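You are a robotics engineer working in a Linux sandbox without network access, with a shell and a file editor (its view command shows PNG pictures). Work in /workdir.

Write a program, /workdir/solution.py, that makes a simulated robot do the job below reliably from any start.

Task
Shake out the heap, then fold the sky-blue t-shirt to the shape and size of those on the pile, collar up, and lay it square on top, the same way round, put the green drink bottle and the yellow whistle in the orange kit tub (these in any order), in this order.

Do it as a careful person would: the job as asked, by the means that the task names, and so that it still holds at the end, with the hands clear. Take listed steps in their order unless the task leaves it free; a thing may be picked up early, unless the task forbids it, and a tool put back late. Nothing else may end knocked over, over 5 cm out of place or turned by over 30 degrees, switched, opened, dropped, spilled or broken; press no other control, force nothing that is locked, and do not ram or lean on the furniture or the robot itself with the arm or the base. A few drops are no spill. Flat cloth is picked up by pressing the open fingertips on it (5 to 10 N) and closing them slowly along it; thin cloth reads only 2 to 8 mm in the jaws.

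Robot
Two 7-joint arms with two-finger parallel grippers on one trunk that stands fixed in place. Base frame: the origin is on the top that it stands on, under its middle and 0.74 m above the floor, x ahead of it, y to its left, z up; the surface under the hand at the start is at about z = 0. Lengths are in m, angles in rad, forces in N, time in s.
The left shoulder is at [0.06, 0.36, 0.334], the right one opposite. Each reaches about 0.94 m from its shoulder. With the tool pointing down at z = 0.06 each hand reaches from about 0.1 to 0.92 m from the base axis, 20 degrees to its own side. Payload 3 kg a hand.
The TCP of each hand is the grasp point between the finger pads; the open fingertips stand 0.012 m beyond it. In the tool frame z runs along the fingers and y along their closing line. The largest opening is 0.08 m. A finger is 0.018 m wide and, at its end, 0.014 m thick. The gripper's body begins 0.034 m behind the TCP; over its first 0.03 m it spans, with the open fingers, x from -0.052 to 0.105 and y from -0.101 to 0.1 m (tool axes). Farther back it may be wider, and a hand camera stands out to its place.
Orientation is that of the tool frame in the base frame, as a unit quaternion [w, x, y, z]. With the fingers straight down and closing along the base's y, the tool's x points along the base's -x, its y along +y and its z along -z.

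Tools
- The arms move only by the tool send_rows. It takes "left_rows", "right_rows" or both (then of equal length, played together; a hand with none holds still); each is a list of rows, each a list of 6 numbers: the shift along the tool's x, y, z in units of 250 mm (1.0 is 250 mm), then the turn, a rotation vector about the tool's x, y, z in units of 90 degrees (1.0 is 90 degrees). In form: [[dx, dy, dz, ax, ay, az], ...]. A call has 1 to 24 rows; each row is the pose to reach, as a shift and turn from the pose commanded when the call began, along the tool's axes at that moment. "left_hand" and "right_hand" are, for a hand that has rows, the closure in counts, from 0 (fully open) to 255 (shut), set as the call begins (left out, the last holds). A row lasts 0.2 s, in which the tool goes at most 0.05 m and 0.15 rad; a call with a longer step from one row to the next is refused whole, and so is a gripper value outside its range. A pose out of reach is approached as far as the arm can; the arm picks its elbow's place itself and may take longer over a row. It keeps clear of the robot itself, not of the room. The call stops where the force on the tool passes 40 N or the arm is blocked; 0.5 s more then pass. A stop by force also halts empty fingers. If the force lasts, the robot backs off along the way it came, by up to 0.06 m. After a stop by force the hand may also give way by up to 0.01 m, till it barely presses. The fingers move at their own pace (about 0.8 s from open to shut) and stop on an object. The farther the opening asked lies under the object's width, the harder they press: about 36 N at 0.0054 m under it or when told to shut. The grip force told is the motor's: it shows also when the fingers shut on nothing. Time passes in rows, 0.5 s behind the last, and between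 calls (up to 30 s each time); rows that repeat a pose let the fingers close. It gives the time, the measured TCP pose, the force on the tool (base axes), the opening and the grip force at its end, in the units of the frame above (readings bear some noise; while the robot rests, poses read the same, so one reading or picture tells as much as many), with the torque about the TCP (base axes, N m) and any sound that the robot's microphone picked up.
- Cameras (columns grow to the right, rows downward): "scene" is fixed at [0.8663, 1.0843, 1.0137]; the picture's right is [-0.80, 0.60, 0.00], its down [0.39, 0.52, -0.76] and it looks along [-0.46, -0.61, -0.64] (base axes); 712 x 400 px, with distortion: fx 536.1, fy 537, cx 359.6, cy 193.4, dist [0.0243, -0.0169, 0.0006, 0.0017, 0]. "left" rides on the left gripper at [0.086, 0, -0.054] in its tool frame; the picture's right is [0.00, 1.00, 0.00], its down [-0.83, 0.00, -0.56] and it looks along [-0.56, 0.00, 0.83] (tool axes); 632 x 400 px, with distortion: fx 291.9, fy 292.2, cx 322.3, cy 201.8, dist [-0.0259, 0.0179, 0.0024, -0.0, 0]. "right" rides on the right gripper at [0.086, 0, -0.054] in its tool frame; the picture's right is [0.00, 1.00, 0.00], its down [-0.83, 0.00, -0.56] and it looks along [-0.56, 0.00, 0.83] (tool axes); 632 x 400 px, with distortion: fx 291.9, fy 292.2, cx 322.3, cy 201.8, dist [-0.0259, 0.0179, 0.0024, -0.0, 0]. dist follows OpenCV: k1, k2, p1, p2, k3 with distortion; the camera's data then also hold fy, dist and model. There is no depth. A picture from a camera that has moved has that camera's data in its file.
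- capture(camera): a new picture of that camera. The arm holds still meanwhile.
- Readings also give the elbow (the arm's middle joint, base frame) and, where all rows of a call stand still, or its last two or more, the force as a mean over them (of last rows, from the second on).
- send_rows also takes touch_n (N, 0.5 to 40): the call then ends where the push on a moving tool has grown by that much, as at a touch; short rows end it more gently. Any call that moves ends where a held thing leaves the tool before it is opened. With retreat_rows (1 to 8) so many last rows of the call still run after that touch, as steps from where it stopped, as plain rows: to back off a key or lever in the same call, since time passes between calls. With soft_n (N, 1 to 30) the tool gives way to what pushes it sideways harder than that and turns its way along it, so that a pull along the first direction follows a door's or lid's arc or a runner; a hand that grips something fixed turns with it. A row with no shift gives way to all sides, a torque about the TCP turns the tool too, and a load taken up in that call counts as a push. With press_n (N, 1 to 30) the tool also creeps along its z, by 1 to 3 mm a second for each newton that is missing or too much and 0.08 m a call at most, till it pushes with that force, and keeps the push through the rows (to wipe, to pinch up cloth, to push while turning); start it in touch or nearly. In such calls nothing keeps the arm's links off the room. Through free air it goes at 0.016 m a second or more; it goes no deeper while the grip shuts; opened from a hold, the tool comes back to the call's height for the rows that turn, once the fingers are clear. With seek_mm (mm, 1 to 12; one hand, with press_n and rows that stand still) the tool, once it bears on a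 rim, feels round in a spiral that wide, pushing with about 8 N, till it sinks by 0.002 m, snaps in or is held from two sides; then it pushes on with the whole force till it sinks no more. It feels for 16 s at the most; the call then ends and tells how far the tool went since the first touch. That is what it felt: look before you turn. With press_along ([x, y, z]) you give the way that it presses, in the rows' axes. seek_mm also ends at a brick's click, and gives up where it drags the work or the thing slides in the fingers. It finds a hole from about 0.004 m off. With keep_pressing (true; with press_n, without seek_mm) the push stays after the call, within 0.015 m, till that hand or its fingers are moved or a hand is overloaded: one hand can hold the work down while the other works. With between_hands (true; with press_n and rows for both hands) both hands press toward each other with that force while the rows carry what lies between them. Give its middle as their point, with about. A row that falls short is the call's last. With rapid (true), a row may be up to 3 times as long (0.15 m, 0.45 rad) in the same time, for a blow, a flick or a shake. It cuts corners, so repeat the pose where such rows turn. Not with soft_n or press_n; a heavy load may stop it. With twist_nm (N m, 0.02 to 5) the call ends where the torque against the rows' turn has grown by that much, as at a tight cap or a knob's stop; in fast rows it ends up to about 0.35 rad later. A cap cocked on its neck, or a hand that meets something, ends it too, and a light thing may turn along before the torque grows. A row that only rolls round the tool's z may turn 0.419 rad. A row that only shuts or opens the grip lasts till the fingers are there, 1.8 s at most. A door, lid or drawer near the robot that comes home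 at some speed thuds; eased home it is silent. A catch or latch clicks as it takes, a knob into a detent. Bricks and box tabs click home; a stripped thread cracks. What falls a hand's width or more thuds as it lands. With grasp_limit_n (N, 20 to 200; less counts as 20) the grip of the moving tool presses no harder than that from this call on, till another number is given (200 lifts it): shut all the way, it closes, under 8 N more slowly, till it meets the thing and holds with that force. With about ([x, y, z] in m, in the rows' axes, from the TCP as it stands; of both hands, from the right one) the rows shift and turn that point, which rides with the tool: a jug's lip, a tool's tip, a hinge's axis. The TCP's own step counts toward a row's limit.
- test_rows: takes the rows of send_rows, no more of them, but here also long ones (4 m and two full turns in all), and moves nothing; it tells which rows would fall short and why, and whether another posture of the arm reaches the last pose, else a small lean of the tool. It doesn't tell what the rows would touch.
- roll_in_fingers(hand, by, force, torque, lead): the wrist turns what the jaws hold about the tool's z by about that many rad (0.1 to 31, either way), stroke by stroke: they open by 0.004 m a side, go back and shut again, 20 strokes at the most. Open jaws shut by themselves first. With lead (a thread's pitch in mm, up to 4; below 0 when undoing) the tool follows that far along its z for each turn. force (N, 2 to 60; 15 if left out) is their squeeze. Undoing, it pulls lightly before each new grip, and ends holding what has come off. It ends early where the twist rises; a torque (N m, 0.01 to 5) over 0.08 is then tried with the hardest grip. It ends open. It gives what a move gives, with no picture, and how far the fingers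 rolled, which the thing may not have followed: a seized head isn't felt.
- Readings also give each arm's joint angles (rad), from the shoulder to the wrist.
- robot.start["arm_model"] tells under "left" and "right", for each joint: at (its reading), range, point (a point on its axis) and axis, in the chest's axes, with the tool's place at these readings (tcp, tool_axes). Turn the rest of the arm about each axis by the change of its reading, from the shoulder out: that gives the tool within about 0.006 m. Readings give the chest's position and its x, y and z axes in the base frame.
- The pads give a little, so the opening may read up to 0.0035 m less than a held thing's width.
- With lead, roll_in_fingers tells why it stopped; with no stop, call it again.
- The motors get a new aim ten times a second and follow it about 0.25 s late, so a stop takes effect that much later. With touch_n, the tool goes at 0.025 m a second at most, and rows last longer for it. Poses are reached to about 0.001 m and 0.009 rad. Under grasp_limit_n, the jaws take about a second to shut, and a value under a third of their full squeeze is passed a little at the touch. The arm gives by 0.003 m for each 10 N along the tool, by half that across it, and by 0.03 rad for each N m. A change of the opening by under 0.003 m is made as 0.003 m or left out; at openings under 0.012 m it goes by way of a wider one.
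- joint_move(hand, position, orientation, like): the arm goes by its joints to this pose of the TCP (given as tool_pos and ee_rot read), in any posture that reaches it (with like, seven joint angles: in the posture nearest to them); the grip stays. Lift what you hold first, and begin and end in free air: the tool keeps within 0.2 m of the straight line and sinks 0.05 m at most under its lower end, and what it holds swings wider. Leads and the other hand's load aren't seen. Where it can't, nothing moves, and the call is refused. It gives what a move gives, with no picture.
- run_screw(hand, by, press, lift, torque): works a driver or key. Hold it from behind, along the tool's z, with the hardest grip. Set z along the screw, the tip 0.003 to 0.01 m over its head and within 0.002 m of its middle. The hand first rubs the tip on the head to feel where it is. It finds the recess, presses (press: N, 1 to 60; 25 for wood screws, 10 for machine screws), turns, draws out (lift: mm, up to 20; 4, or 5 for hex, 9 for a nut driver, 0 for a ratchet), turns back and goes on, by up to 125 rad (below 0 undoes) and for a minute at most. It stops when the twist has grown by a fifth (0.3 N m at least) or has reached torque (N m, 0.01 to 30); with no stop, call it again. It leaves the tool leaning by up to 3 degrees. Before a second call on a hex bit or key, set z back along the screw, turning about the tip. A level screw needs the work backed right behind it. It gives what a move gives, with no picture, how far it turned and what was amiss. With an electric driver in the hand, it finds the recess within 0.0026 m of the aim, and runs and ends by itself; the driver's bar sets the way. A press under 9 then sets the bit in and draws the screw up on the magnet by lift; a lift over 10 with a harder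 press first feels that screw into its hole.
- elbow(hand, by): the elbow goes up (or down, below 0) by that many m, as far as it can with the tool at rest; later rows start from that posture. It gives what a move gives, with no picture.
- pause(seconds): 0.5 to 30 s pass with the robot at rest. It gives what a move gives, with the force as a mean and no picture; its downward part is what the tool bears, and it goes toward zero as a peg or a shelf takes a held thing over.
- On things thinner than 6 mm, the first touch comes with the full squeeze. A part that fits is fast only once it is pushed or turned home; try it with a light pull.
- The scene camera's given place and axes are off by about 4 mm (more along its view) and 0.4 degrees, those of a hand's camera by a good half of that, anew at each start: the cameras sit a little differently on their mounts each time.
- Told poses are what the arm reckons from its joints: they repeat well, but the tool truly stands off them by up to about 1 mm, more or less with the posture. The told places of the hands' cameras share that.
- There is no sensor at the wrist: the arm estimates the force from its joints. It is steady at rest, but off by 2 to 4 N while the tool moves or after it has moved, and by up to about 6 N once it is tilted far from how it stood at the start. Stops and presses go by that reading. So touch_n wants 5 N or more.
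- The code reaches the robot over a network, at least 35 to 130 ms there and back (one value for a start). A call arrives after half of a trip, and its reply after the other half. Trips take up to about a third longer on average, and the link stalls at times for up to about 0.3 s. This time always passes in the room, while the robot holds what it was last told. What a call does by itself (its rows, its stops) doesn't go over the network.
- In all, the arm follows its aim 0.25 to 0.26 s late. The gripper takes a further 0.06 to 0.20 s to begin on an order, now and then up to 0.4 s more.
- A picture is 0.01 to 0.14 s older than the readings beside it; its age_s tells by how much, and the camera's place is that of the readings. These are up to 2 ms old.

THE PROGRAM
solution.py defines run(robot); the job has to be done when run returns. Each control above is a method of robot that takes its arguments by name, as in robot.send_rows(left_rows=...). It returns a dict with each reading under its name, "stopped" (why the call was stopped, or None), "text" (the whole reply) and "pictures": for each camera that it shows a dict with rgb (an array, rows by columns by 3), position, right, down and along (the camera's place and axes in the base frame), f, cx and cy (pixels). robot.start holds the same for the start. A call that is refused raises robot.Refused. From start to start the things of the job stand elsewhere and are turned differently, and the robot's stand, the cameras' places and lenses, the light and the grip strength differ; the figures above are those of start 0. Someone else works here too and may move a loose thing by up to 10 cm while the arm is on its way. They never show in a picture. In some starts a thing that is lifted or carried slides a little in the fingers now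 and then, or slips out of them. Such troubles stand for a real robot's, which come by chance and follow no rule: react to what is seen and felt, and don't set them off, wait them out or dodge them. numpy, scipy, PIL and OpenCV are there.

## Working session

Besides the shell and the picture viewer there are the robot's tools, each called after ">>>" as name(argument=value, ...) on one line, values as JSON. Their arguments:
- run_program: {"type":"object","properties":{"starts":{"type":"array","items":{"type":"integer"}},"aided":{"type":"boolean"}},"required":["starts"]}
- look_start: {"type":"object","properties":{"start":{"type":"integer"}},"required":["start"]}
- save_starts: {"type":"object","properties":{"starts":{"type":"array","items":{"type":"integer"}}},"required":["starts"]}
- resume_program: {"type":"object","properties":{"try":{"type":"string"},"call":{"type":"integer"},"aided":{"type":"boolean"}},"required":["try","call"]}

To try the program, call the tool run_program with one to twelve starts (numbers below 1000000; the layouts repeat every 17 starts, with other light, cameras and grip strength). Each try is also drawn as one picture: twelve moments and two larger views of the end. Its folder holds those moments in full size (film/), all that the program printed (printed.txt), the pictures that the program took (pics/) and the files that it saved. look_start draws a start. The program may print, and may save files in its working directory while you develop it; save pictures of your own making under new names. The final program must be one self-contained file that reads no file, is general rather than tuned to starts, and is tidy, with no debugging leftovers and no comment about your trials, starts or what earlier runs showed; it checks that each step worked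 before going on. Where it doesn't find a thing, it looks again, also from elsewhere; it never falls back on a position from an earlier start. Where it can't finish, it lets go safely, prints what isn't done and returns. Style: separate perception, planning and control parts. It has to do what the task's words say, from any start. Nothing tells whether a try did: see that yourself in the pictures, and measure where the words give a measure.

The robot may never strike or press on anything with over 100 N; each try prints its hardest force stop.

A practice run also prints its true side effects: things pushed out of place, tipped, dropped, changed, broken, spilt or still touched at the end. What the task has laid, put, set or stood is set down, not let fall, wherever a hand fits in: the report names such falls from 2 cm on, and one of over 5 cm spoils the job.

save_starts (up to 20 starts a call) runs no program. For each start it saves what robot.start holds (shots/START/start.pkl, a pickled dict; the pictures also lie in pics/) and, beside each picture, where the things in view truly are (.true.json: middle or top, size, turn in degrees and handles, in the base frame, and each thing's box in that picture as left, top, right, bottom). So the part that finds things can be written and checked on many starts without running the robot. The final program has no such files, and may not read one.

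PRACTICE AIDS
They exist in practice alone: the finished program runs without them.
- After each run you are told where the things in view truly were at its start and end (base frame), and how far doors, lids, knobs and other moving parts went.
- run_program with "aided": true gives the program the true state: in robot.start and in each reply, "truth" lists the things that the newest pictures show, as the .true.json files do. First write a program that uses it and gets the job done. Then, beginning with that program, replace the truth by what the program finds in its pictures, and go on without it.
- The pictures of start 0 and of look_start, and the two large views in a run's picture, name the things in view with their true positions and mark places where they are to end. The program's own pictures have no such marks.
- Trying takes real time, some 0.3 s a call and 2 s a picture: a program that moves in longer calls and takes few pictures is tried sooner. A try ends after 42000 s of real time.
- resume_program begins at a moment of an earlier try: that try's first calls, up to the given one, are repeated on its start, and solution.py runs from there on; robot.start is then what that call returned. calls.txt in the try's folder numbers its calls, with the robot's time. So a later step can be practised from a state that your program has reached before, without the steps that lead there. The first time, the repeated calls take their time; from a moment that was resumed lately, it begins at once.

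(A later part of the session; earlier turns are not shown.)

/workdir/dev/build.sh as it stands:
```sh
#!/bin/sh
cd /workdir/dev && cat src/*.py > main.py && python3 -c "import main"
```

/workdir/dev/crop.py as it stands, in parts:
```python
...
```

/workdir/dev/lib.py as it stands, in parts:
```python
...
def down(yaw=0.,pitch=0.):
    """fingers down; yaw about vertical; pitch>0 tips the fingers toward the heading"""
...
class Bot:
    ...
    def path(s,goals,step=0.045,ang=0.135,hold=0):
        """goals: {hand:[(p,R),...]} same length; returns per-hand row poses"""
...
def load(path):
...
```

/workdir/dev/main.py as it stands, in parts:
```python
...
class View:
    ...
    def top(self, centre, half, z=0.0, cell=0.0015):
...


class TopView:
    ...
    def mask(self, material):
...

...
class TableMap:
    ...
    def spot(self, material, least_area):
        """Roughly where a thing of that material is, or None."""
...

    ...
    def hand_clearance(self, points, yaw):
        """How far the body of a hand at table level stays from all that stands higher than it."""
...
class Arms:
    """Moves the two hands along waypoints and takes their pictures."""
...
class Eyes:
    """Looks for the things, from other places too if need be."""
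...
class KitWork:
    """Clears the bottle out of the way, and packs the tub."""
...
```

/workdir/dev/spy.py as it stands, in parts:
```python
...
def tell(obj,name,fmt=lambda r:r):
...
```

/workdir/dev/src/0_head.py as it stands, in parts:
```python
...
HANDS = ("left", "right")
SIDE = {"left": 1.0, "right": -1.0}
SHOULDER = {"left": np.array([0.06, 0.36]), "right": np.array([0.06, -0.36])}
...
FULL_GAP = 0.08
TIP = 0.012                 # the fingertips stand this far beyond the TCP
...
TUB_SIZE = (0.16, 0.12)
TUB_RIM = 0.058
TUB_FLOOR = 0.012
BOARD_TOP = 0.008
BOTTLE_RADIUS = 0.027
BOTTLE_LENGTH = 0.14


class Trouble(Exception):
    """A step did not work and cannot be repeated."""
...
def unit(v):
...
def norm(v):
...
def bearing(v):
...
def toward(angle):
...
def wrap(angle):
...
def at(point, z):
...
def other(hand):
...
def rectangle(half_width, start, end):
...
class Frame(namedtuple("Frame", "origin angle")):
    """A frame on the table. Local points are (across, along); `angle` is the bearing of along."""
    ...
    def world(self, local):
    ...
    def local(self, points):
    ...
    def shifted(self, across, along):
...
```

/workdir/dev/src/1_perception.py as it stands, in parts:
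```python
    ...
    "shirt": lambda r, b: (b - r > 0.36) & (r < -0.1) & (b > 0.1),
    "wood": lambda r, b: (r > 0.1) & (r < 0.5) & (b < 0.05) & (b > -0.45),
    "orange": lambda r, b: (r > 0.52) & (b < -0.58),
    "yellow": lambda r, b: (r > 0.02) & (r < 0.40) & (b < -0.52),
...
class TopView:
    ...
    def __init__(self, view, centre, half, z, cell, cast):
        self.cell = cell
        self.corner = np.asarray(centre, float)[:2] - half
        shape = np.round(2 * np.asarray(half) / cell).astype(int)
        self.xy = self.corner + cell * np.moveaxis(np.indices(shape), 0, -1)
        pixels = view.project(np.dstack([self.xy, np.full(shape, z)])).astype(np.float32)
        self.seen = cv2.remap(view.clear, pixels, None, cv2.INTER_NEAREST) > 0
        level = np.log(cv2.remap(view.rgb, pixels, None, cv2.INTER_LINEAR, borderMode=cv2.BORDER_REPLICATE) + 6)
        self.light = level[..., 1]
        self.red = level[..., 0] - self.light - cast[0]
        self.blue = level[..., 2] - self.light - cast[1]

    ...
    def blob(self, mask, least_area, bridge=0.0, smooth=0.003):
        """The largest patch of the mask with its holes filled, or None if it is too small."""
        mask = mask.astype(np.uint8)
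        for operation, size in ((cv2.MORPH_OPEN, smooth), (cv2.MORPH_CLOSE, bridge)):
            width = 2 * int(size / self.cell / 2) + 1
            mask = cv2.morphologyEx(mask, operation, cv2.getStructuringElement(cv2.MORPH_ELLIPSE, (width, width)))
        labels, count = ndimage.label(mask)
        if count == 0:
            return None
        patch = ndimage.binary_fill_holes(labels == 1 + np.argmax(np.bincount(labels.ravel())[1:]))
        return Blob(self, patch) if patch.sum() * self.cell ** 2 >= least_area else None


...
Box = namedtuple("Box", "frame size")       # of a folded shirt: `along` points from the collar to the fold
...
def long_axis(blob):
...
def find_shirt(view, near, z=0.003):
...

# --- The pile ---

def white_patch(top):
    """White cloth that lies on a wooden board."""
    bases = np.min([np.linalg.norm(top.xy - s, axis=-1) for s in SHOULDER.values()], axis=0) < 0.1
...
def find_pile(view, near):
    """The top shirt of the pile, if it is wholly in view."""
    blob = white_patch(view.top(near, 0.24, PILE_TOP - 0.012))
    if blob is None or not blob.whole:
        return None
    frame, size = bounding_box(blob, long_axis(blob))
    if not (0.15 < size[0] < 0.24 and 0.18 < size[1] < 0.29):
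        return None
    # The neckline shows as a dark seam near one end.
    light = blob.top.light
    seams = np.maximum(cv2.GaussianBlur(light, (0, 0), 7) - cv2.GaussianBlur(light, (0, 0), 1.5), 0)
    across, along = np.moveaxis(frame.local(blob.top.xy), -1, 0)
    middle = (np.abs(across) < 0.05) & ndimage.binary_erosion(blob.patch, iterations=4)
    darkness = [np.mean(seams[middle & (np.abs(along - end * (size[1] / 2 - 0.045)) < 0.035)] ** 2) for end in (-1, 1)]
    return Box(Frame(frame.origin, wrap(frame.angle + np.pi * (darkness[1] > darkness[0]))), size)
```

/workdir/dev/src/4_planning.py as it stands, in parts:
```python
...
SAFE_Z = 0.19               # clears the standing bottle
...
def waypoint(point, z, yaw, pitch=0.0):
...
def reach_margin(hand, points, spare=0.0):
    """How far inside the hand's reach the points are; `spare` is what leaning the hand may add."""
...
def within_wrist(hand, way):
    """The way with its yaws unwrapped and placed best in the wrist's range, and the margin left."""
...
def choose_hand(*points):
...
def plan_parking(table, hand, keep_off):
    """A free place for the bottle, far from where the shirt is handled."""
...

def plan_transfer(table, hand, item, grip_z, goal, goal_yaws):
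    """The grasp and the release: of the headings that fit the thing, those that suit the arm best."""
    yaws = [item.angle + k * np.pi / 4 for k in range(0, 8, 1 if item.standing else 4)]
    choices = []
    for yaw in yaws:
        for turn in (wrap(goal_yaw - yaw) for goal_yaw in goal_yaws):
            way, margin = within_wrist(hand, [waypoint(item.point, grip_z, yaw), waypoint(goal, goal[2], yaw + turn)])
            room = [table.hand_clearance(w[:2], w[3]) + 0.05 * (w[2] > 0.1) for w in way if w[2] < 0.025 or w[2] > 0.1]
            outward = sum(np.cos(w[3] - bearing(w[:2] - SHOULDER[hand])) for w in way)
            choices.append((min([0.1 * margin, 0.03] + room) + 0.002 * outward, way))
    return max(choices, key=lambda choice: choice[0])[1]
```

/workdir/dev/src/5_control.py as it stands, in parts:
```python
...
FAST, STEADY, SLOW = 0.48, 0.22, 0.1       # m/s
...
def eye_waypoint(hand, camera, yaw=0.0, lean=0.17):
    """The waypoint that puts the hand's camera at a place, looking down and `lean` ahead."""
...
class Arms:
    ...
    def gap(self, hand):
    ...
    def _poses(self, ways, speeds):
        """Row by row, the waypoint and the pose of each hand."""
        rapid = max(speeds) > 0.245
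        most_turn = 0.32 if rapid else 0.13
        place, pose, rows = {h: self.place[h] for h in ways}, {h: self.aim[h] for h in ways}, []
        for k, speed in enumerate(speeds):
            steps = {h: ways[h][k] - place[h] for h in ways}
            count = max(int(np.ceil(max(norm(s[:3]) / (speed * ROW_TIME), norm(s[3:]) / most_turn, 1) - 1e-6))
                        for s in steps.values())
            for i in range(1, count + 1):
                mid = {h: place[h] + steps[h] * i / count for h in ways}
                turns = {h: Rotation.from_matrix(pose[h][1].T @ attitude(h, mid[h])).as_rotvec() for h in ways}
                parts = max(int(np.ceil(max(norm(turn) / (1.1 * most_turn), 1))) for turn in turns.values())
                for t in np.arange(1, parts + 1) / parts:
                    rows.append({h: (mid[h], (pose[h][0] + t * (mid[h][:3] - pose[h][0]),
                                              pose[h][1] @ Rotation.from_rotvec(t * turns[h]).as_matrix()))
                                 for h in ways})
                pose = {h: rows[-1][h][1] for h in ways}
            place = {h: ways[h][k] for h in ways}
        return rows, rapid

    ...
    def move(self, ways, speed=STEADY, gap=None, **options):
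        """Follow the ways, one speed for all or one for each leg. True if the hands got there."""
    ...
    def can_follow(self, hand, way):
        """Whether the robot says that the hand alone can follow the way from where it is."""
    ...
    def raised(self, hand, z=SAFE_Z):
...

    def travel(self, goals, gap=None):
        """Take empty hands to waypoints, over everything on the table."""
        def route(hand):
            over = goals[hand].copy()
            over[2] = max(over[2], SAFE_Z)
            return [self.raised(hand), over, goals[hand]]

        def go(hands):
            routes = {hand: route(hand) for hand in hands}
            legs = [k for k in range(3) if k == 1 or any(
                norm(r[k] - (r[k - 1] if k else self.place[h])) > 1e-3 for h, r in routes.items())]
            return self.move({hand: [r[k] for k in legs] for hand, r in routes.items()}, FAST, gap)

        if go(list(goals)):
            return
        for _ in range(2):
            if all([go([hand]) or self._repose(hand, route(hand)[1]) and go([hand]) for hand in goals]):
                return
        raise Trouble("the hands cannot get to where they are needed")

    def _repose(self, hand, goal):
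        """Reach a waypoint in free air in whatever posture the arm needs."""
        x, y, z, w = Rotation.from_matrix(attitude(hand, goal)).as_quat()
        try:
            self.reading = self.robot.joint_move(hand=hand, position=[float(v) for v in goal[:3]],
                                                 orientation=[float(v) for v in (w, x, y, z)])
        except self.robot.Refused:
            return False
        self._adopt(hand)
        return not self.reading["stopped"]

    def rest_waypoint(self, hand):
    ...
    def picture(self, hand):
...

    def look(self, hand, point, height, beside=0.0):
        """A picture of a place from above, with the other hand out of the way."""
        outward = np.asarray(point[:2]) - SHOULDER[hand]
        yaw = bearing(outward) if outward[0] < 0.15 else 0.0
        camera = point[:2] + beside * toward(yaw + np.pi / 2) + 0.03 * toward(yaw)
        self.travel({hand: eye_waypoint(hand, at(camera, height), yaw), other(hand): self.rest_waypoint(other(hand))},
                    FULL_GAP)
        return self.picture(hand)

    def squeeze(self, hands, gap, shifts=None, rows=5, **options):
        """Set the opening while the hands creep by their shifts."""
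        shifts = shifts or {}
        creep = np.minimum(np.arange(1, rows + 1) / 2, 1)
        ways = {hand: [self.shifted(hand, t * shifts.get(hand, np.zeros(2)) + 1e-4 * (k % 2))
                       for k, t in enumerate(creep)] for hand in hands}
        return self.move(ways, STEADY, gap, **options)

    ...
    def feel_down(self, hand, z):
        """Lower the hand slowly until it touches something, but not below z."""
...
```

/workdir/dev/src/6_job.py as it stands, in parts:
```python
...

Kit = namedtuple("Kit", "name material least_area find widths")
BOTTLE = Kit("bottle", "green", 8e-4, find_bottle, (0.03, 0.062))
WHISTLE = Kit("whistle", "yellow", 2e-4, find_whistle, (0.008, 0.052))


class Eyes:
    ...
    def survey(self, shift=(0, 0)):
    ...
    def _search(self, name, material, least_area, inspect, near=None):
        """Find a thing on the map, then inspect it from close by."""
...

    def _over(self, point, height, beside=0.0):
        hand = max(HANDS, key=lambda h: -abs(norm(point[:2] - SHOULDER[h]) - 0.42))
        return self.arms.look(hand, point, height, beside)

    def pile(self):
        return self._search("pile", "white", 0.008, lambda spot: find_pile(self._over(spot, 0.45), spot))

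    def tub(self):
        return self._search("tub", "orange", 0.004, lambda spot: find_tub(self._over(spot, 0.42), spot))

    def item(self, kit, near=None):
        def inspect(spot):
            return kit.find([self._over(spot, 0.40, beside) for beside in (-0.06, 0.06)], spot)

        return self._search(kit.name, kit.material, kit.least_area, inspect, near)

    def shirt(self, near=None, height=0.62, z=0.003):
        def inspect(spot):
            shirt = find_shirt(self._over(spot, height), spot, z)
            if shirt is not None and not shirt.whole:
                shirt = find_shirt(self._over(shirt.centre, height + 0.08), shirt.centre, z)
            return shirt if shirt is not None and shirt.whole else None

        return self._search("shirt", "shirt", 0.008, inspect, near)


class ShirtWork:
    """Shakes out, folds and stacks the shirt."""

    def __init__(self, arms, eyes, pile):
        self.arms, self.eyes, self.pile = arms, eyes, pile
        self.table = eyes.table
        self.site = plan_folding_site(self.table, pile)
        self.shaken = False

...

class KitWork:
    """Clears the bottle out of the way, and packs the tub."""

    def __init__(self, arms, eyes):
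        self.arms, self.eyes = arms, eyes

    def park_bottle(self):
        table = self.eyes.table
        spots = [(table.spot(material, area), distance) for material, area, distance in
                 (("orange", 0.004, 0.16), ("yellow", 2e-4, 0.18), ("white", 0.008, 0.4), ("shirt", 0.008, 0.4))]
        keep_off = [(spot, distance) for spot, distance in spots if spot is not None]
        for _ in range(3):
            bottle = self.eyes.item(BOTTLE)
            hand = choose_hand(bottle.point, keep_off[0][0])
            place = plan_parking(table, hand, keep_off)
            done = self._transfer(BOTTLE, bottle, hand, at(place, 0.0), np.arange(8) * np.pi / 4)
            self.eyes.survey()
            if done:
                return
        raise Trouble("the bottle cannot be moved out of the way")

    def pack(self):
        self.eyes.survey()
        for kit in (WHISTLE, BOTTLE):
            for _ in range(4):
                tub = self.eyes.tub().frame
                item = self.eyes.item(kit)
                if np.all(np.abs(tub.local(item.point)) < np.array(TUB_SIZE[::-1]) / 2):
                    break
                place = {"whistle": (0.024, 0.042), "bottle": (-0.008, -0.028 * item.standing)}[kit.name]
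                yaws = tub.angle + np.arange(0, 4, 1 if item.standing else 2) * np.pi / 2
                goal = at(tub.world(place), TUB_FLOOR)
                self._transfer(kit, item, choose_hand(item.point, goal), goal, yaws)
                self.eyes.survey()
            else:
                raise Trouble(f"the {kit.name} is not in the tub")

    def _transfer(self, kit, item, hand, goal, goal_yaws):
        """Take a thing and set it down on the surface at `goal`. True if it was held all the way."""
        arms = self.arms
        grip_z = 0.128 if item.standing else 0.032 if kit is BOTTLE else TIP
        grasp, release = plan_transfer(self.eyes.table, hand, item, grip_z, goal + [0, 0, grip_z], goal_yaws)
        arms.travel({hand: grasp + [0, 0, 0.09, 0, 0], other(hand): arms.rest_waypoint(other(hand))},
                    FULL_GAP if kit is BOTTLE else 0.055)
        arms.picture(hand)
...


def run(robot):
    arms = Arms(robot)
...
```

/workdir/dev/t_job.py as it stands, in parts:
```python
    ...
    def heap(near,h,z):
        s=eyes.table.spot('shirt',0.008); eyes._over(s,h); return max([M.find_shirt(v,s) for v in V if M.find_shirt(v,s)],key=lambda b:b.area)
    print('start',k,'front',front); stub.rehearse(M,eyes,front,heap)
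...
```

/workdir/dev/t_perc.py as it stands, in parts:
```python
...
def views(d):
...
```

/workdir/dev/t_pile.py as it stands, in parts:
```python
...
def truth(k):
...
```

View /workdir/viz/a.png

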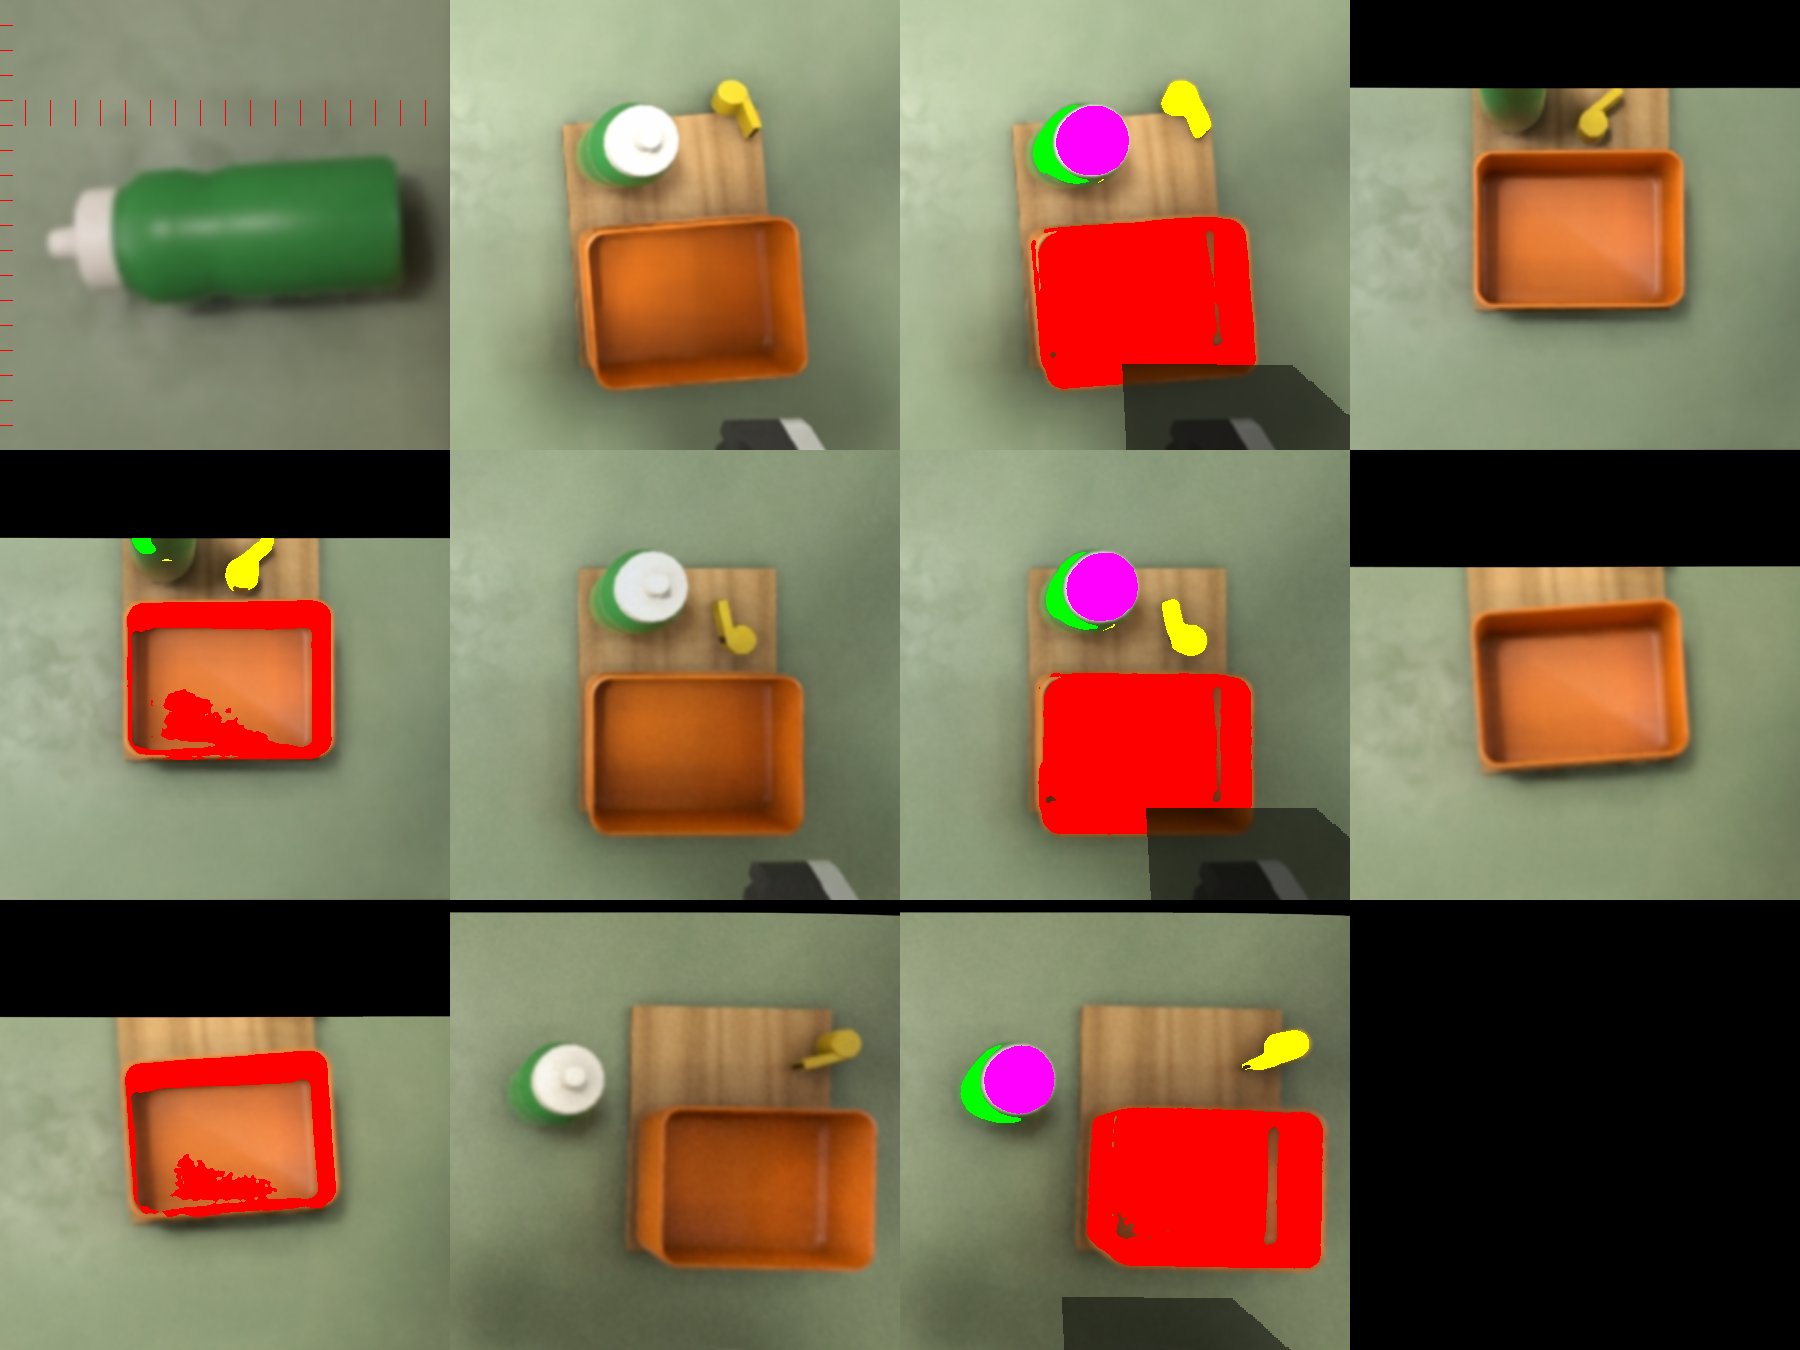

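```bash
cd /workdir/dev; python3 - <<'E'
from t_perc import *
from t_pile import truth
import pickle
for k in (0,1,2,4,9,10,11,12,13,14,16):
    V=views(f'/workdir/runs/008_start{k}'); T=pickle.load(open(f'/workdir/runs/008_start{k}/truth.pkl','rb'))[3][1]
    out=[]
    for v in (V[0],V[2],V[-1]):
        c=T['tub']['top'][:2]; t=v.top(c,0.03,0.012); b=T.get('football kit board')
        if t.seen.mean()>0.9: out.append('tub r%.2f b%.2f'%(np.percentile(t.red,3),np.percentile(t.blue,97)))
    b=T.get('shirt board')
    v=V[1] if k else V[0]; t=v.top(b['centre'][:2],0.17,0.008); m=t.mask('wood')|t.mask('orange'); out.append('wood r%.2f..%.2f b%.2f'%(*np.percentile(t.red[m],[50,99.5]),np.percentile(t.blue[m],0.5)))
    b=T.get('football kit board')
    if b:
        t=V[2].top(np.array(b['centre'][:2])-[0.06,0],0.035,0.008); m=t.seen&(t.red>0.2)&(t.blue>-0.6)
        if m.sum()>50: out.append('kitwood r%.2f..%.2f b%.2f'%(*np.percentile(t.red[m],[50,99.5]),np.percentile(t.blue[m],2)))
    print(k,out)
E
```

```text
0 ['tub r0.75 b-0.89', 'tub r0.71 b-0.88', 'tub r0.68 b-0.47', 'wood r0.30..0.35 b-0.19']
1 ['tub r0.70 b-0.89', 'tub r0.75 b-0.91', 'tub r0.59 b-0.36', 'wood r0.27..0.35 b-0.27', 'kitwood r0.33..0.37 b-0.29']
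2 ['tub r0.68 b-0.69', 'tub r0.72 b-0.87', 'tub r0.56 b-0.41', 'wood r0.28..0.37 b-0.21', 'kitwood r0.31..0.37 b-0.28']
4 ['tub r0.67 b-0.69', 'tub r0.73 b-0.76', 'tub r0.59 b-0.39', 'wood r0.30..0.82 b-0.82', 'kitwood r0.31..0.36 b-0.25']
9 ['tub r0.73 b-0.80', 'tub r0.77 b-0.67', 'tub r0.62 b-0.35', 'wood r0.31..0.85 b-0.92', 'kitwood r0.31..0.37 b-0.26']
10 ['tub r0.70 b-0.59', 'tub r0.71 b-0.63', 'tub r0.73 b-0.83', 'wood r0.30..0.81 b-0.83', 'kitwood r0.32..0.38 b-0.28']
11 ['tub r0.71 b-0.75', 'tub r0.76 b-0.80', 'tub r0.60 b-0.33', 'wood r0.31..0.84 b-0.91', 'kitwood r0.32..0.37 b-0.26']
12 ['tub r0.63 b-0.62', 'tub r0.74 b-0.77', 'tub r0.15 b0.13', 'wood r0.28..0.37 b-0.24', 'kitwood r0.29..0.33 b-0.24']
13 ['tub r0.71 b-0.71', 'tub r0.72 b-0.72', 'tub r0.61 b-0.39', 'wood r0.29..0.36 b-0.24', 'kitwood r0.33..0.39 b-0.55']
14 ['tub r0.72 b-0.83', 'tub r0.76 b-0.89', 'tub r0.61 b-0.34', 'wood r0.28..0.71 b-0.65', 'kitwood r0.34..0.37 b-0.25']
16 ['tub r0.64 b-0.73', 'tub r0.71 b-0.90', 'tub r0.55 b-0.34', 'wood r0.28..0.35 b-0.23', 'kitwood r0.32..0.38 b-0.38']
```

```bash
cd /workdir/dev/src && cat > 3_kit.py <<'E'
# --- The kit ---

# `frame` has its origin where the thing is grasped, at height z, and `along` toward cap or mouthpiece.
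Item = namedtuple("Item", "frame z standing")
RING = toward(np.linspace(0, 2 * np.pi, 24, endpoint=False)).T


def fit_solid(view, blob, solid, guesses):
    """The frame in which a solid (points: across, along, z) shows the blob's hull, and the misfit."""
    seen = (blob.outline @ RING.T).max(0)
    scale = ((view.origin[2] - blob.top.z) / (view.origin[2] - solid[:, 2]))[:, None]

    def misfit(q):
        shown = view.origin[:2] + scale * (Frame(q[:2], q[2]).world(solid[:, :2]) - view.origin[:2])
        return (shown @ RING.T).max(0) - seen

    best = min((least_squares(misfit, np.r_[blob.centre, angle], loss="soft_l1", f_scale=0.002, x_scale=[1, 1, 10])
                for angle in guesses), key=lambda fit: fit.cost)
    return Frame(best.x[:2], wrap(best.x[2])), float(np.mean(np.abs(best.fun)))


def find_tub(view, near):
    """The tub's frame; `along` runs its long way."""
    top = view.top(near, 0.24, TUB_RIM)
    blob = top.blob(top.mask("orange"), 0.008, bridge=0.012, smooth=0.004)
    if blob is None or not blob.whole:
        return None
    corners = rectangle(TUB_SIZE[1] / 2 - 0.012, 0.012 - TUB_SIZE[0] / 2, TUB_SIZE[0] / 2 - 0.012)
    rim = (corners[:, None] + 0.012 * RING).reshape(-1, 2)
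    solid = np.array([at(p, z) for p in rim for z in (TUB_FLOOR, TUB_RIM)])
    frame, misfit = fit_solid(view, blob, solid, [long_axis(blob)])
    return frame if misfit < 0.005 else None


def support_under(view, point):
    """The height of what a standing thing stands on: the table or a board."""
    top = view.top(point, 0.045, BOARD_TOP)
    return BOARD_TOP if top.mask("wood").sum() > top.mask("table").sum() else 0.0


def find_bottle(view, near):
    top = view.top(near, 0.24, 0.05)
    green = top.mask("green")
    close = ndimage.distance_transform_edt(~ndimage.binary_opening(green)) * top.cell < 0.06
    blob = top.blob(green | (top.mask("white") & close), 0.002, bridge=0.008, smooth=0.005)
    if blob is None or not blob.whole or (green & blob.patch).sum() * top.cell ** 2 < 1e-4:
        return None
    rings = np.array([[*(radius * spoke), height] for height, radius in BOTTLE_PROFILE for spoke in RING])
    upright, upright_misfit = fit_solid(view, blob, rings + [0, 0, BOARD_TOP / 2], [0.0])
    lying, lying_misfit = fit_solid(view, blob, rings[:, [0, 2, 1]] + [0, -BOTTLE_MIDDLE, BOTTLE_RADIUS],
                                    long_axis(blob) + np.array([0, np.pi]))
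    if min(upright_misfit, lying_misfit) > 0.008:
        return None
    if upright_misfit < lying_misfit:
        return Item(Frame(upright.origin, 0.0), support_under(view, upright.origin) + BOTTLE_CAP, True)
    return Item(lying, BOTTLE_RADIUS, False)


def find_whistle(view, near):
    top = view.top(near, 0.22, 0.016, 0.001)
    blob = top.blob(top.mask("yellow"), 2.5e-4, bridge=0.004, smooth=0.004)
    if blob is None or not blob.whole:
        return None
    depth = ndimage.distance_transform_edt(blob.patch)
    chamber = top.xy[depth > 0.85 * depth.max()].mean(0)
    axis = np.linalg.eigh(np.cov(blob.points.T))[1][:, 1]
    return Item(Frame(chamber, bearing(axis * np.sign(axis @ (blob.centre - chamber) + 1e-9))), 0.016, False)


def shows_at(view, point, z, materials):
    """Whether a picture shows one of the materials at a place."""
    top = view.top(point, 0.006, z, 0.001)
    return np.any([top.mask(material) for material in materials], axis=0).mean() > 0.5


E
python3 - <<'E'
p=open('0_head.py').read()
p=p.replace("BOTTLE_LENGTH = 0.14\n","BOTTLE_PROFILE = ((0.002, 0.026), (0.1, BOTTLE_RADIUS), (0.128, 0.02), (0.14, 0.006))   # (height, radius)\nBOTTLE_MIDDLE, BOTTLE_CAP = 0.06, 0.124\n")
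open('0_head.py','w').write(p)
p=open('1_perception.py').read()
p=p.replace('(r > 0.1) & (r < 0.5) & (b < 0.05)','(r > 0.1) & (r < 0.47) & (b < 0.05)').replace('(r > 0.52) & (b < -0.58)','(r > 0.47) & (b < -0.22)')
p=p.replace("        self.cell = cell\n        self.corner","        self.cell, self.z = cell, z\n        self.corner")
p=p.replace('''"""The largest patch of the mask with its holes filled, or None if it is too small."""''','''"""The mask's chief patch near the middle, with its holes filled; None if it is too small."""''')
p=p.replace("        patch = ndimage.binary_fill_holes(labels == 1 + np.argmax(np.bincount(labels.ravel())[1:]))",
"        weight = 1 / (1 + (np.linalg.norm(self.xy - self.xy.mean((0, 1)), axis=-1) / 0.1) ** 4)\n        patch = ndimage.binary_fill_holes(labels == 1 + np.argmax(np.bincount(labels.ravel(), weight.ravel())[1:]))")
p=p.replace("return Box(Frame(frame.origin, wrap(frame.angle + np.pi * (darkness[1] > darkness[0]))), size)","return Box(Frame(frame.origin, wrap(frame.angle + np.pi * (darkness[1] > darkness[0]))), size + PILE_SHADE)")
p=p.replace("# --- The pile ---\n","# --- The pile ---\n\nPILE_SHADE = np.array([0.006, 0.008])       # the rounded, shaded rim that does not show as white\n")
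open('1_perception.py','w').write(p)

p=open('4_planning.py').read()
a=p.index('def plan_transfer')
p=p[:a]+'''def tub_places(tub, item, whistle):
    """Frames for a thing in the tub: the whistle goes into a corner, the bottle clear of it."""
    if whistle is None:
        return [Frame(tub.world([u * 0.017, v * 0.034]), tub.angle + np.pi * (v < 0)) for u in (-1, 1) for v in (-1, 1)]
    u, v = np.where(tub.local(whistle.frame.origin) < 0, -1, 1)
    if item.standing:
        return [Frame(tub.world([-u * 0.006, -v * 0.028]), angle) for angle in np.arange(12) * np.pi / 6]
    return [Frame(tub.world([-u * 0.001, -v * 0.004]), bearing(tub.world([-u * 0.38, v * 0.92]) - tub.origin))]


def plan_transfers(table, item, places):
    """Ways to take a thing to one of the places, best first: (hand, grasp and release waypoints)."""
    choices = []
    for hand in HANDS:
        for yaw in item.frame.angle + np.arange(0, 8, 1 if item.standing else 4) * np.pi / 4:
            for place in places:
                way, margin = within_wrist(hand, [waypoint(item.frame.origin, item.z, yaw), waypoint(
                    place.origin, item.z, yaw + wrap(place.angle - item.frame.angle))])
                room = table.hand_clearance(way[0, :2], way[0, 3]) if item.z < 0.02 else 1.0
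                outward = sum(np.cos(w[3] - bearing(w[:2] - SHOULDER[hand])) for w in way)
                choices.append((min(0.1 * margin, reach_margin(hand, way).min(), 0.03) + 0.2 * min(room, 0.01)
                                + 0.002 * outward, hand, way))
    return [choice[1:] for choice in sorted(choices, key=lambda choice: -choice[0])]
'''
open('4_planning.py','w').write(p)

p=open('5_control.py').read()
a=p.index('    def look('); b=p.index('    def squeeze(')
p=p[:a]+'''    def look(self, point, height):
        """A picture of a place from above, or from as near to that as an arm gets."""
        hand = "left" if point[1] > 0 else "right"
        outward = point[:2] - SHOULDER[hand]
        if outward[0] < 0.15 and SIDE[hand] * outward[1] > 0.15:
            yaw, ahead = bearing(outward), 0.02
        else:
            yaw, ahead = 0.0, max(0.3 - point[0], 0.02)
        eye = eye_waypoint(hand, at(point[:2] + ahead * toward(yaw), height), yaw, 0.19 - np.arctan(ahead / height))
        self.travel({hand: eye, other(hand): self.rest_waypoint(other(hand))}, FULL_GAP, insist=False)
        return self.picture(hand)

'''+p[b:]
a=p.index('    def travel('); b=p.index('    def _repose(')
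p=p[:a]+'''    def route(self, hand, goal, height=SAFE_Z):
        """Up, round the arm's own base, over the goal and down to it."""
        start, over = self.raised(hand, height), np.r_[goal[:2], max(goal[2], height), goal[3:]]
        between = start + np.array([[0.33], [0.67]]) * (over - start)
        radii = [norm(w[:2] - SHOULDER[hand]) for w in (start, over)]
        for w in between:
            outward = w[:2] - SHOULDER[hand]
            w[:2] = SHOULDER[hand] + unit(outward) * max(norm(outward), min(*radii, 0.4))
        return np.array([start, *between, over, goal])

    def travel(self, goals, gap=None, insist=True):
        """Take empty hands to waypoints, over everything on the table."""
        def go(hands):
            return self.move({hand: self.route(hand, goals[hand]) for hand in hands}, FAST, gap)

        if go(list(goals)):
            return
        for _ in range(2):
            if all([go([hand]) or self._repose(hand, self.route(hand, goals[hand])[-2]) and go([hand])
                    for hand in goals]):
                return
        if insist:
            raise Trouble("the hands cannot get to where they are needed")

'''+p[b:]
p=p.replace('''            steps = {h: ways[h][k] - place[h] for h in ways}
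''','''            steps = {h: ways[h][k] - place[h] for h in ways}
            if k < len(speeds) - 1 and all(not step.any() for step in steps.values()):
                continue
''')
open('5_control.py','w').write(p)

p=open('6_job.py').read()
p=p.replace('''Kit = namedtuple("Kit", "name material least_area find widths")
BOTTLE = Kit("bottle", "green", 8e-4, find_bottle, (0.03, 0.062))
WHISTLE = Kit("whistle", "yellow", 2e-4, find_whistle, (0.008, 0.052))
''','''Kit = namedtuple("Kit", "name materials least_area find widths opening")
BOTTLE = Kit("bottle", ("green", "white"), 2e-4, find_bottle, (0.03, 0.062), FULL_GAP)
WHISTLE = Kit("whistle", ("yellow",), 1.5e-4, find_whistle, (0.008, 0.052), 0.055)
''')
a=p.index('    def _over('); b=p.index('class ShirtWork')
p=p[:a]+'''    def pile(self):
        return self._search("pile", "white", 0.008, lambda spot: find_pile(self.arms.look(spot, 0.45), spot))

    def tub(self):
        return self._search("tub", "orange", 0.004, lambda spot: find_tub(self.arms.look(spot, 0.45), spot))

    def item(self, kit, near=None):
        return self._search(kit.name, kit.materials[0], kit.least_area,
                            lambda spot: kit.find(self.arms.look(spot, 0.42), spot), near)

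    def shirt(self, near=None, height=0.62, z=0.003):
        def inspect(spot):
            shirt = find_shirt(self.arms.look(spot, height), spot, z)
            if shirt is not None and not shirt.whole:
                shirt = find_shirt(self.arms.look(shirt.centre, height + 0.08), shirt.centre, z)
            return shirt if shirt is not None and shirt.whole else None

        return self._search("shirt", "shirt", 0.008, inspect, near)


'''+p[b:]
a=p.index('class KitWork'); b=p.index('def run(')
p=p[:a]+'''class KitWork:
    """Clears the bottle out of the way, and packs the tub."""

    def __init__(self, arms, eyes):
        self.arms, self.eyes = arms, eyes

    def park_bottle(self):
        """Set the bottle aside, so that neither the hands nor the shirt can knock it over."""
        table = self.eyes.table
        spots = [(table.spot(material, area), distance) for material, area, distance in
                 (("orange", 0.004, 0.16), ("yellow", 1.5e-4, 0.18), ("white", 0.008, 0.4), ("shirt", 0.008, 0.4))]
        keep_off = [(spot, distance) for spot, distance in spots if spot is not None]
        for _ in range(4):
            bottle = self.eyes.item(BOTTLE)
            place = plan_parking(table, choose_hand(bottle.frame.origin, keep_off[0][0]), keep_off)
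            if norm(bottle.frame.origin - place) < 0.05:
                return self.eyes.survey()
            done = self._transfer(BOTTLE, bottle, [Frame(place, k * np.pi / 4) for k in range(8)], 0.0)
            self.eyes.survey()
            if done:
                return
        raise Trouble("the bottle cannot be moved out of the way")

    def pack(self):
        self.eyes.survey()
        self._put_in_tub(BOTTLE, self._put_in_tub(WHISTLE, None))

    def _put_in_tub(self, kit, whistle):
        near = None
        for _ in range(5):
            item, tub = self.eyes.item(kit, near), self.eyes.tub()
            if np.all(np.abs(tub.local(item.frame.origin)) < np.array(TUB_SIZE[::-1]) / 2 - 0.005):
                return item
            near = tub.origin if self._transfer(kit, item, tub_places(tub, item, whistle), TUB_FLOOR) else None
            if near is None:
                self.eyes.survey()
        raise Trouble(f"the {kit.name} does not get into the tub")

    def _transfer(self, kit, item, places, floor):
        """Take a thing and set it down at one of the places. True if it was held all the way."""
        arms = self.arms
        hand, (grasp, release) = self._feasible(plan_transfers(self.eyes.table, item, places))
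        arms.travel({hand: grasp + [0, 0, 0.09, 0, 0]}, kit.opening)
        if not shows_at(arms.picture(hand), grasp[:2], item.z, kit.materials):
            return False
        arms.move({hand: [grasp + [0, 0, 0.035, 0, 0]]})
        if arms.feel_down(hand, item.z if kit is BOTTLE else TIP - 0.002):
            arms.move({hand: [arms.shifted(hand, rise=0.003)]})
        arms.squeeze([hand], 0.0)
        width, height = arms.gap(hand), arms.place[hand][2]
        held = kit.widths[0] < width < kit.widths[1]
        if held:
            release[2] = floor + height + 0.012
            held = arms.move({hand: arms.route(hand, release, height + TUB_RIM + 0.02)})
        if held:
            arms.feel_down(hand, release[2] - 0.028)
        arms.squeeze([hand], width + 0.009 if held else kit.opening, rows=4)
        arms.move({hand: [arms.shifted(hand, rise=0.07)]})
        return held

    def _feasible(self, transfers):
        """The first of the transfers that the robot says it can make."""
        self.arms.travel({hand: self.arms.rest_waypoint(hand) for hand in HANDS})
        for hand, way in transfers[:12]:
            up = [0, 0, 0.09, 0, 0]
            if self.arms.can_follow(hand, [way[0] + up, way[0], way[0] + up, way[1] + up, way[1]]):
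                return hand, way
        return transfers[0]


'''+p[b:]
open('6_job.py','w').write(p)
E
cd ..; sed -i 's/eyes._over(/eyes.arms.look(/' stub.py t_job.py; ./build.sh; cat > t_kit.py <<'E'
from t_perc import *
import pickle,re
for d in sorted(glob.glob('/workdir/runs/%s_*'%sys.argv[1])):
    V=views(d); H=pickle.load(open(d+'/truth.pkl','rb')); out={'b':[],'t':[],'w':[]}
    for v,(n,T) in zip(V,H):
        if v.origin[2]>0.5 or v.origin[2]<0.35: continue
        for key,name,f in (('b','green drink bottle',find_bottle),('t','tub',find_tub),('w','yellow whistle',find_whistle)):
            t=T[name]; c=np.array(t.get('centre',t.get('top')))
            if norm(c[:2]-v.origin[:2])>0.13: continue
            r=f(v,c[:2]+0.02)
            if r is None: out[key].append('None'); continue
            F=r if key=='t' else r.frame; e=(F.origin-c[:2])*1000
            out[key].append('(%d,%d,%d%s)'%(*e,(np.degrees(F.angle)-t['yaw'])%180,' z%.3f'%(r.z-c[2]) if key=='b' else ''))
    print(d[-7:],*[k+': '+' '.join(o[:4]) for k,o in out.items()],sep='\n     ')
E
python3 t_kit.py 008
```

```text
_start0
     b: (0,-3,30 z0.054) (0,-2,30 z0.054) (4,-1,30 z0.054)
     t: 
     w: 
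_start1
     b: (0,8,90 z0.000) (0,9,89 z0.000)
     t: (2,0,178) (1,0,178) (3,-2,178) (2,0,178)
     w: (-3,-10,105)
start10
     b: (0,-1,94 z0.046) (0,-2,94 z0.054) (0,-1,94 z0.046) (0,-2,94 z0.054)
     t: (0,0,0) (0,0,0) (1,0,0) (0,0,1)
     w: (7,-7,108) (7,-6,108) (9,-9,104) (9,-8,106)
start11
     b: (0,0,99 z0.054) (0,0,99 z0.054) (0,-2,99 z0.054) (0,0,99 z0.054)
     t: (0,0,179) None (0,0,179) None
     w: (-4,12,109) (-5,11,110)
start12
     b: (2,-3,9 z0.054) (1,0,9 z0.054) (0,-3,9 z0.054) (0,1,9 z0.054)
     t: (0,-3,0) None (0,-3,0) None
     w: (11,1,102) (10,4,106) None None
start13
     b: (-1,0,90 z0.046) (0,3,90 z0.054) (-1,0,90 z0.046) (0,2,90 z0.054)
     t: (0,3,0) (0,4,0) (0,2,179) (0,3,0)
     w: (5,-5,105) (5,-5,103) (5,-5,105) (5,-4,106)
start14
     b: (0,-2,156 z0.054) (-1,2,156 z0.054) (-2,-1,156 z0.054) (-2,3,156 z0.054)
     t: (-1,1,179) (-2,2,178) (-1,0,179) (-1,1,179)
     w: 
start15
     b: 
     t: 
     w: 
start16
     b: (-1,2,90 z0.054) (-1,0,90 z0.054) (0,0,90 z0.046) (0,-1,90 z0.054)
     t: (0,1,179) (0,1,179) (0,1,0) (0,1,0)
     w: (11,4,108) (12,6,109) (12,4,107) (11,4,108)
_start2
     b: (-2,2,86 z0.054) (-3,0,86 z0.054) (-1,-1,86 z0.046) (-2,-2,86 z0.054)
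     t: (-1,2,0) None (-1,1,179) None
     w: (-12,1,113) (-12,0,111) (-12,0,112) (-12,0,111)
_start4
     b: (-2,9,90 z0.000) (-1,9,89 z0.000)
     t: (0,0,179) (0,0,179) (0,0,178) (0,0,179)
     w: 
_start9
     b: (1,9,89 z0.000) (2,10,89 z0.000) (-5,-7,90 z0.000) (-5,-7,90 z0.000)
     t: (1,-2,0) (3,0,0) None (2,0,1)
     w: (13,-4,106) (13,-2,105) (0,-11,110) (0,-12,108)
```

```bash
cd /workdir/dev/src && python3 - <<'E'
p=open('3_kit.py').read()
p=p.replace('top.mask("wood").sum() > top.mask("table").sum()','top.mask("wood").sum() > 0.35 * top.mask("table").sum()')
open('3_kit.py','w').write(p)
p=open('6_job.py').read()
a=p.index('        width, height = arms.gap(hand)'); b=p.index('    def _feasible')
p=p[:a]+'''        width, grasp = arms.gap(hand), arms.place[hand]
        release[2] = floor + grasp[2]
        placed = self._holds(hand, kit) and self._carry(hand, release)
        if not placed and self._holds(hand, kit):
            self._carry(hand, grasp)
        arms.squeeze([hand], width + 0.009 if self._holds(hand, kit) else kit.opening, rows=4)
        arms.move({hand: [arms.shifted(hand, rise=0.07)]})
        return placed

    def _holds(self, hand, kit):
        return kit.widths[0] < self.arms.gap(hand) < kit.widths[1]

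    def _carry(self, hand, goal):
        """Carry the held thing just over the tub's rim, and feel its way down. True if it got there."""
        arms = self.arms
        over = goal + [0, 0, TUB_RIM, 0, 0]
        if not arms.move({hand: arms.route(hand, over, over[2] + 0.012)}):
            return False
        arms.feel_down(hand, goal[2] - 0.018)
        return arms.place[hand][2] < goal[2] + 0.024 and arms.gap(hand) > 0.005

'''+p[b:]
open('6_job.py','w').write(p)
E
cd ..; ./build.sh; cat > ../solution.py <<'E'
import sys; sys.path.insert(0,'/workdir/dev')
from spy import *
import main as M
@logged
def run(robot):
    arms=M.Arms(robot); eyes=M.Eyes(arms); kit=M.KitWork(arms,eyes)
    for n in ('item','tub','pile'): tell(eyes,n)
    tell(M,'plan_parking'); tell(kit,'_feasible',lambda r:(r[0],r[1].round(3).tolist())); tell(kit,'_transfer'); tell(M,'shows_at')
    eyes.survey()
    try: kit.park_bottle()
    except M.Trouble as e: print('TROUBLE',e)
    try: eyes.pile(); eyes.shirt(None,0.45)
    except M.Trouble as e: print('TROUBLE',e)
    try: kit.pack()
    except M.Trouble as e: print('TROUBLE',e)
    arms.travel({hand: arms.rest_waypoint(hand) for hand in M.HANDS}, 0.08)
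E
```

```text
(no output)
```

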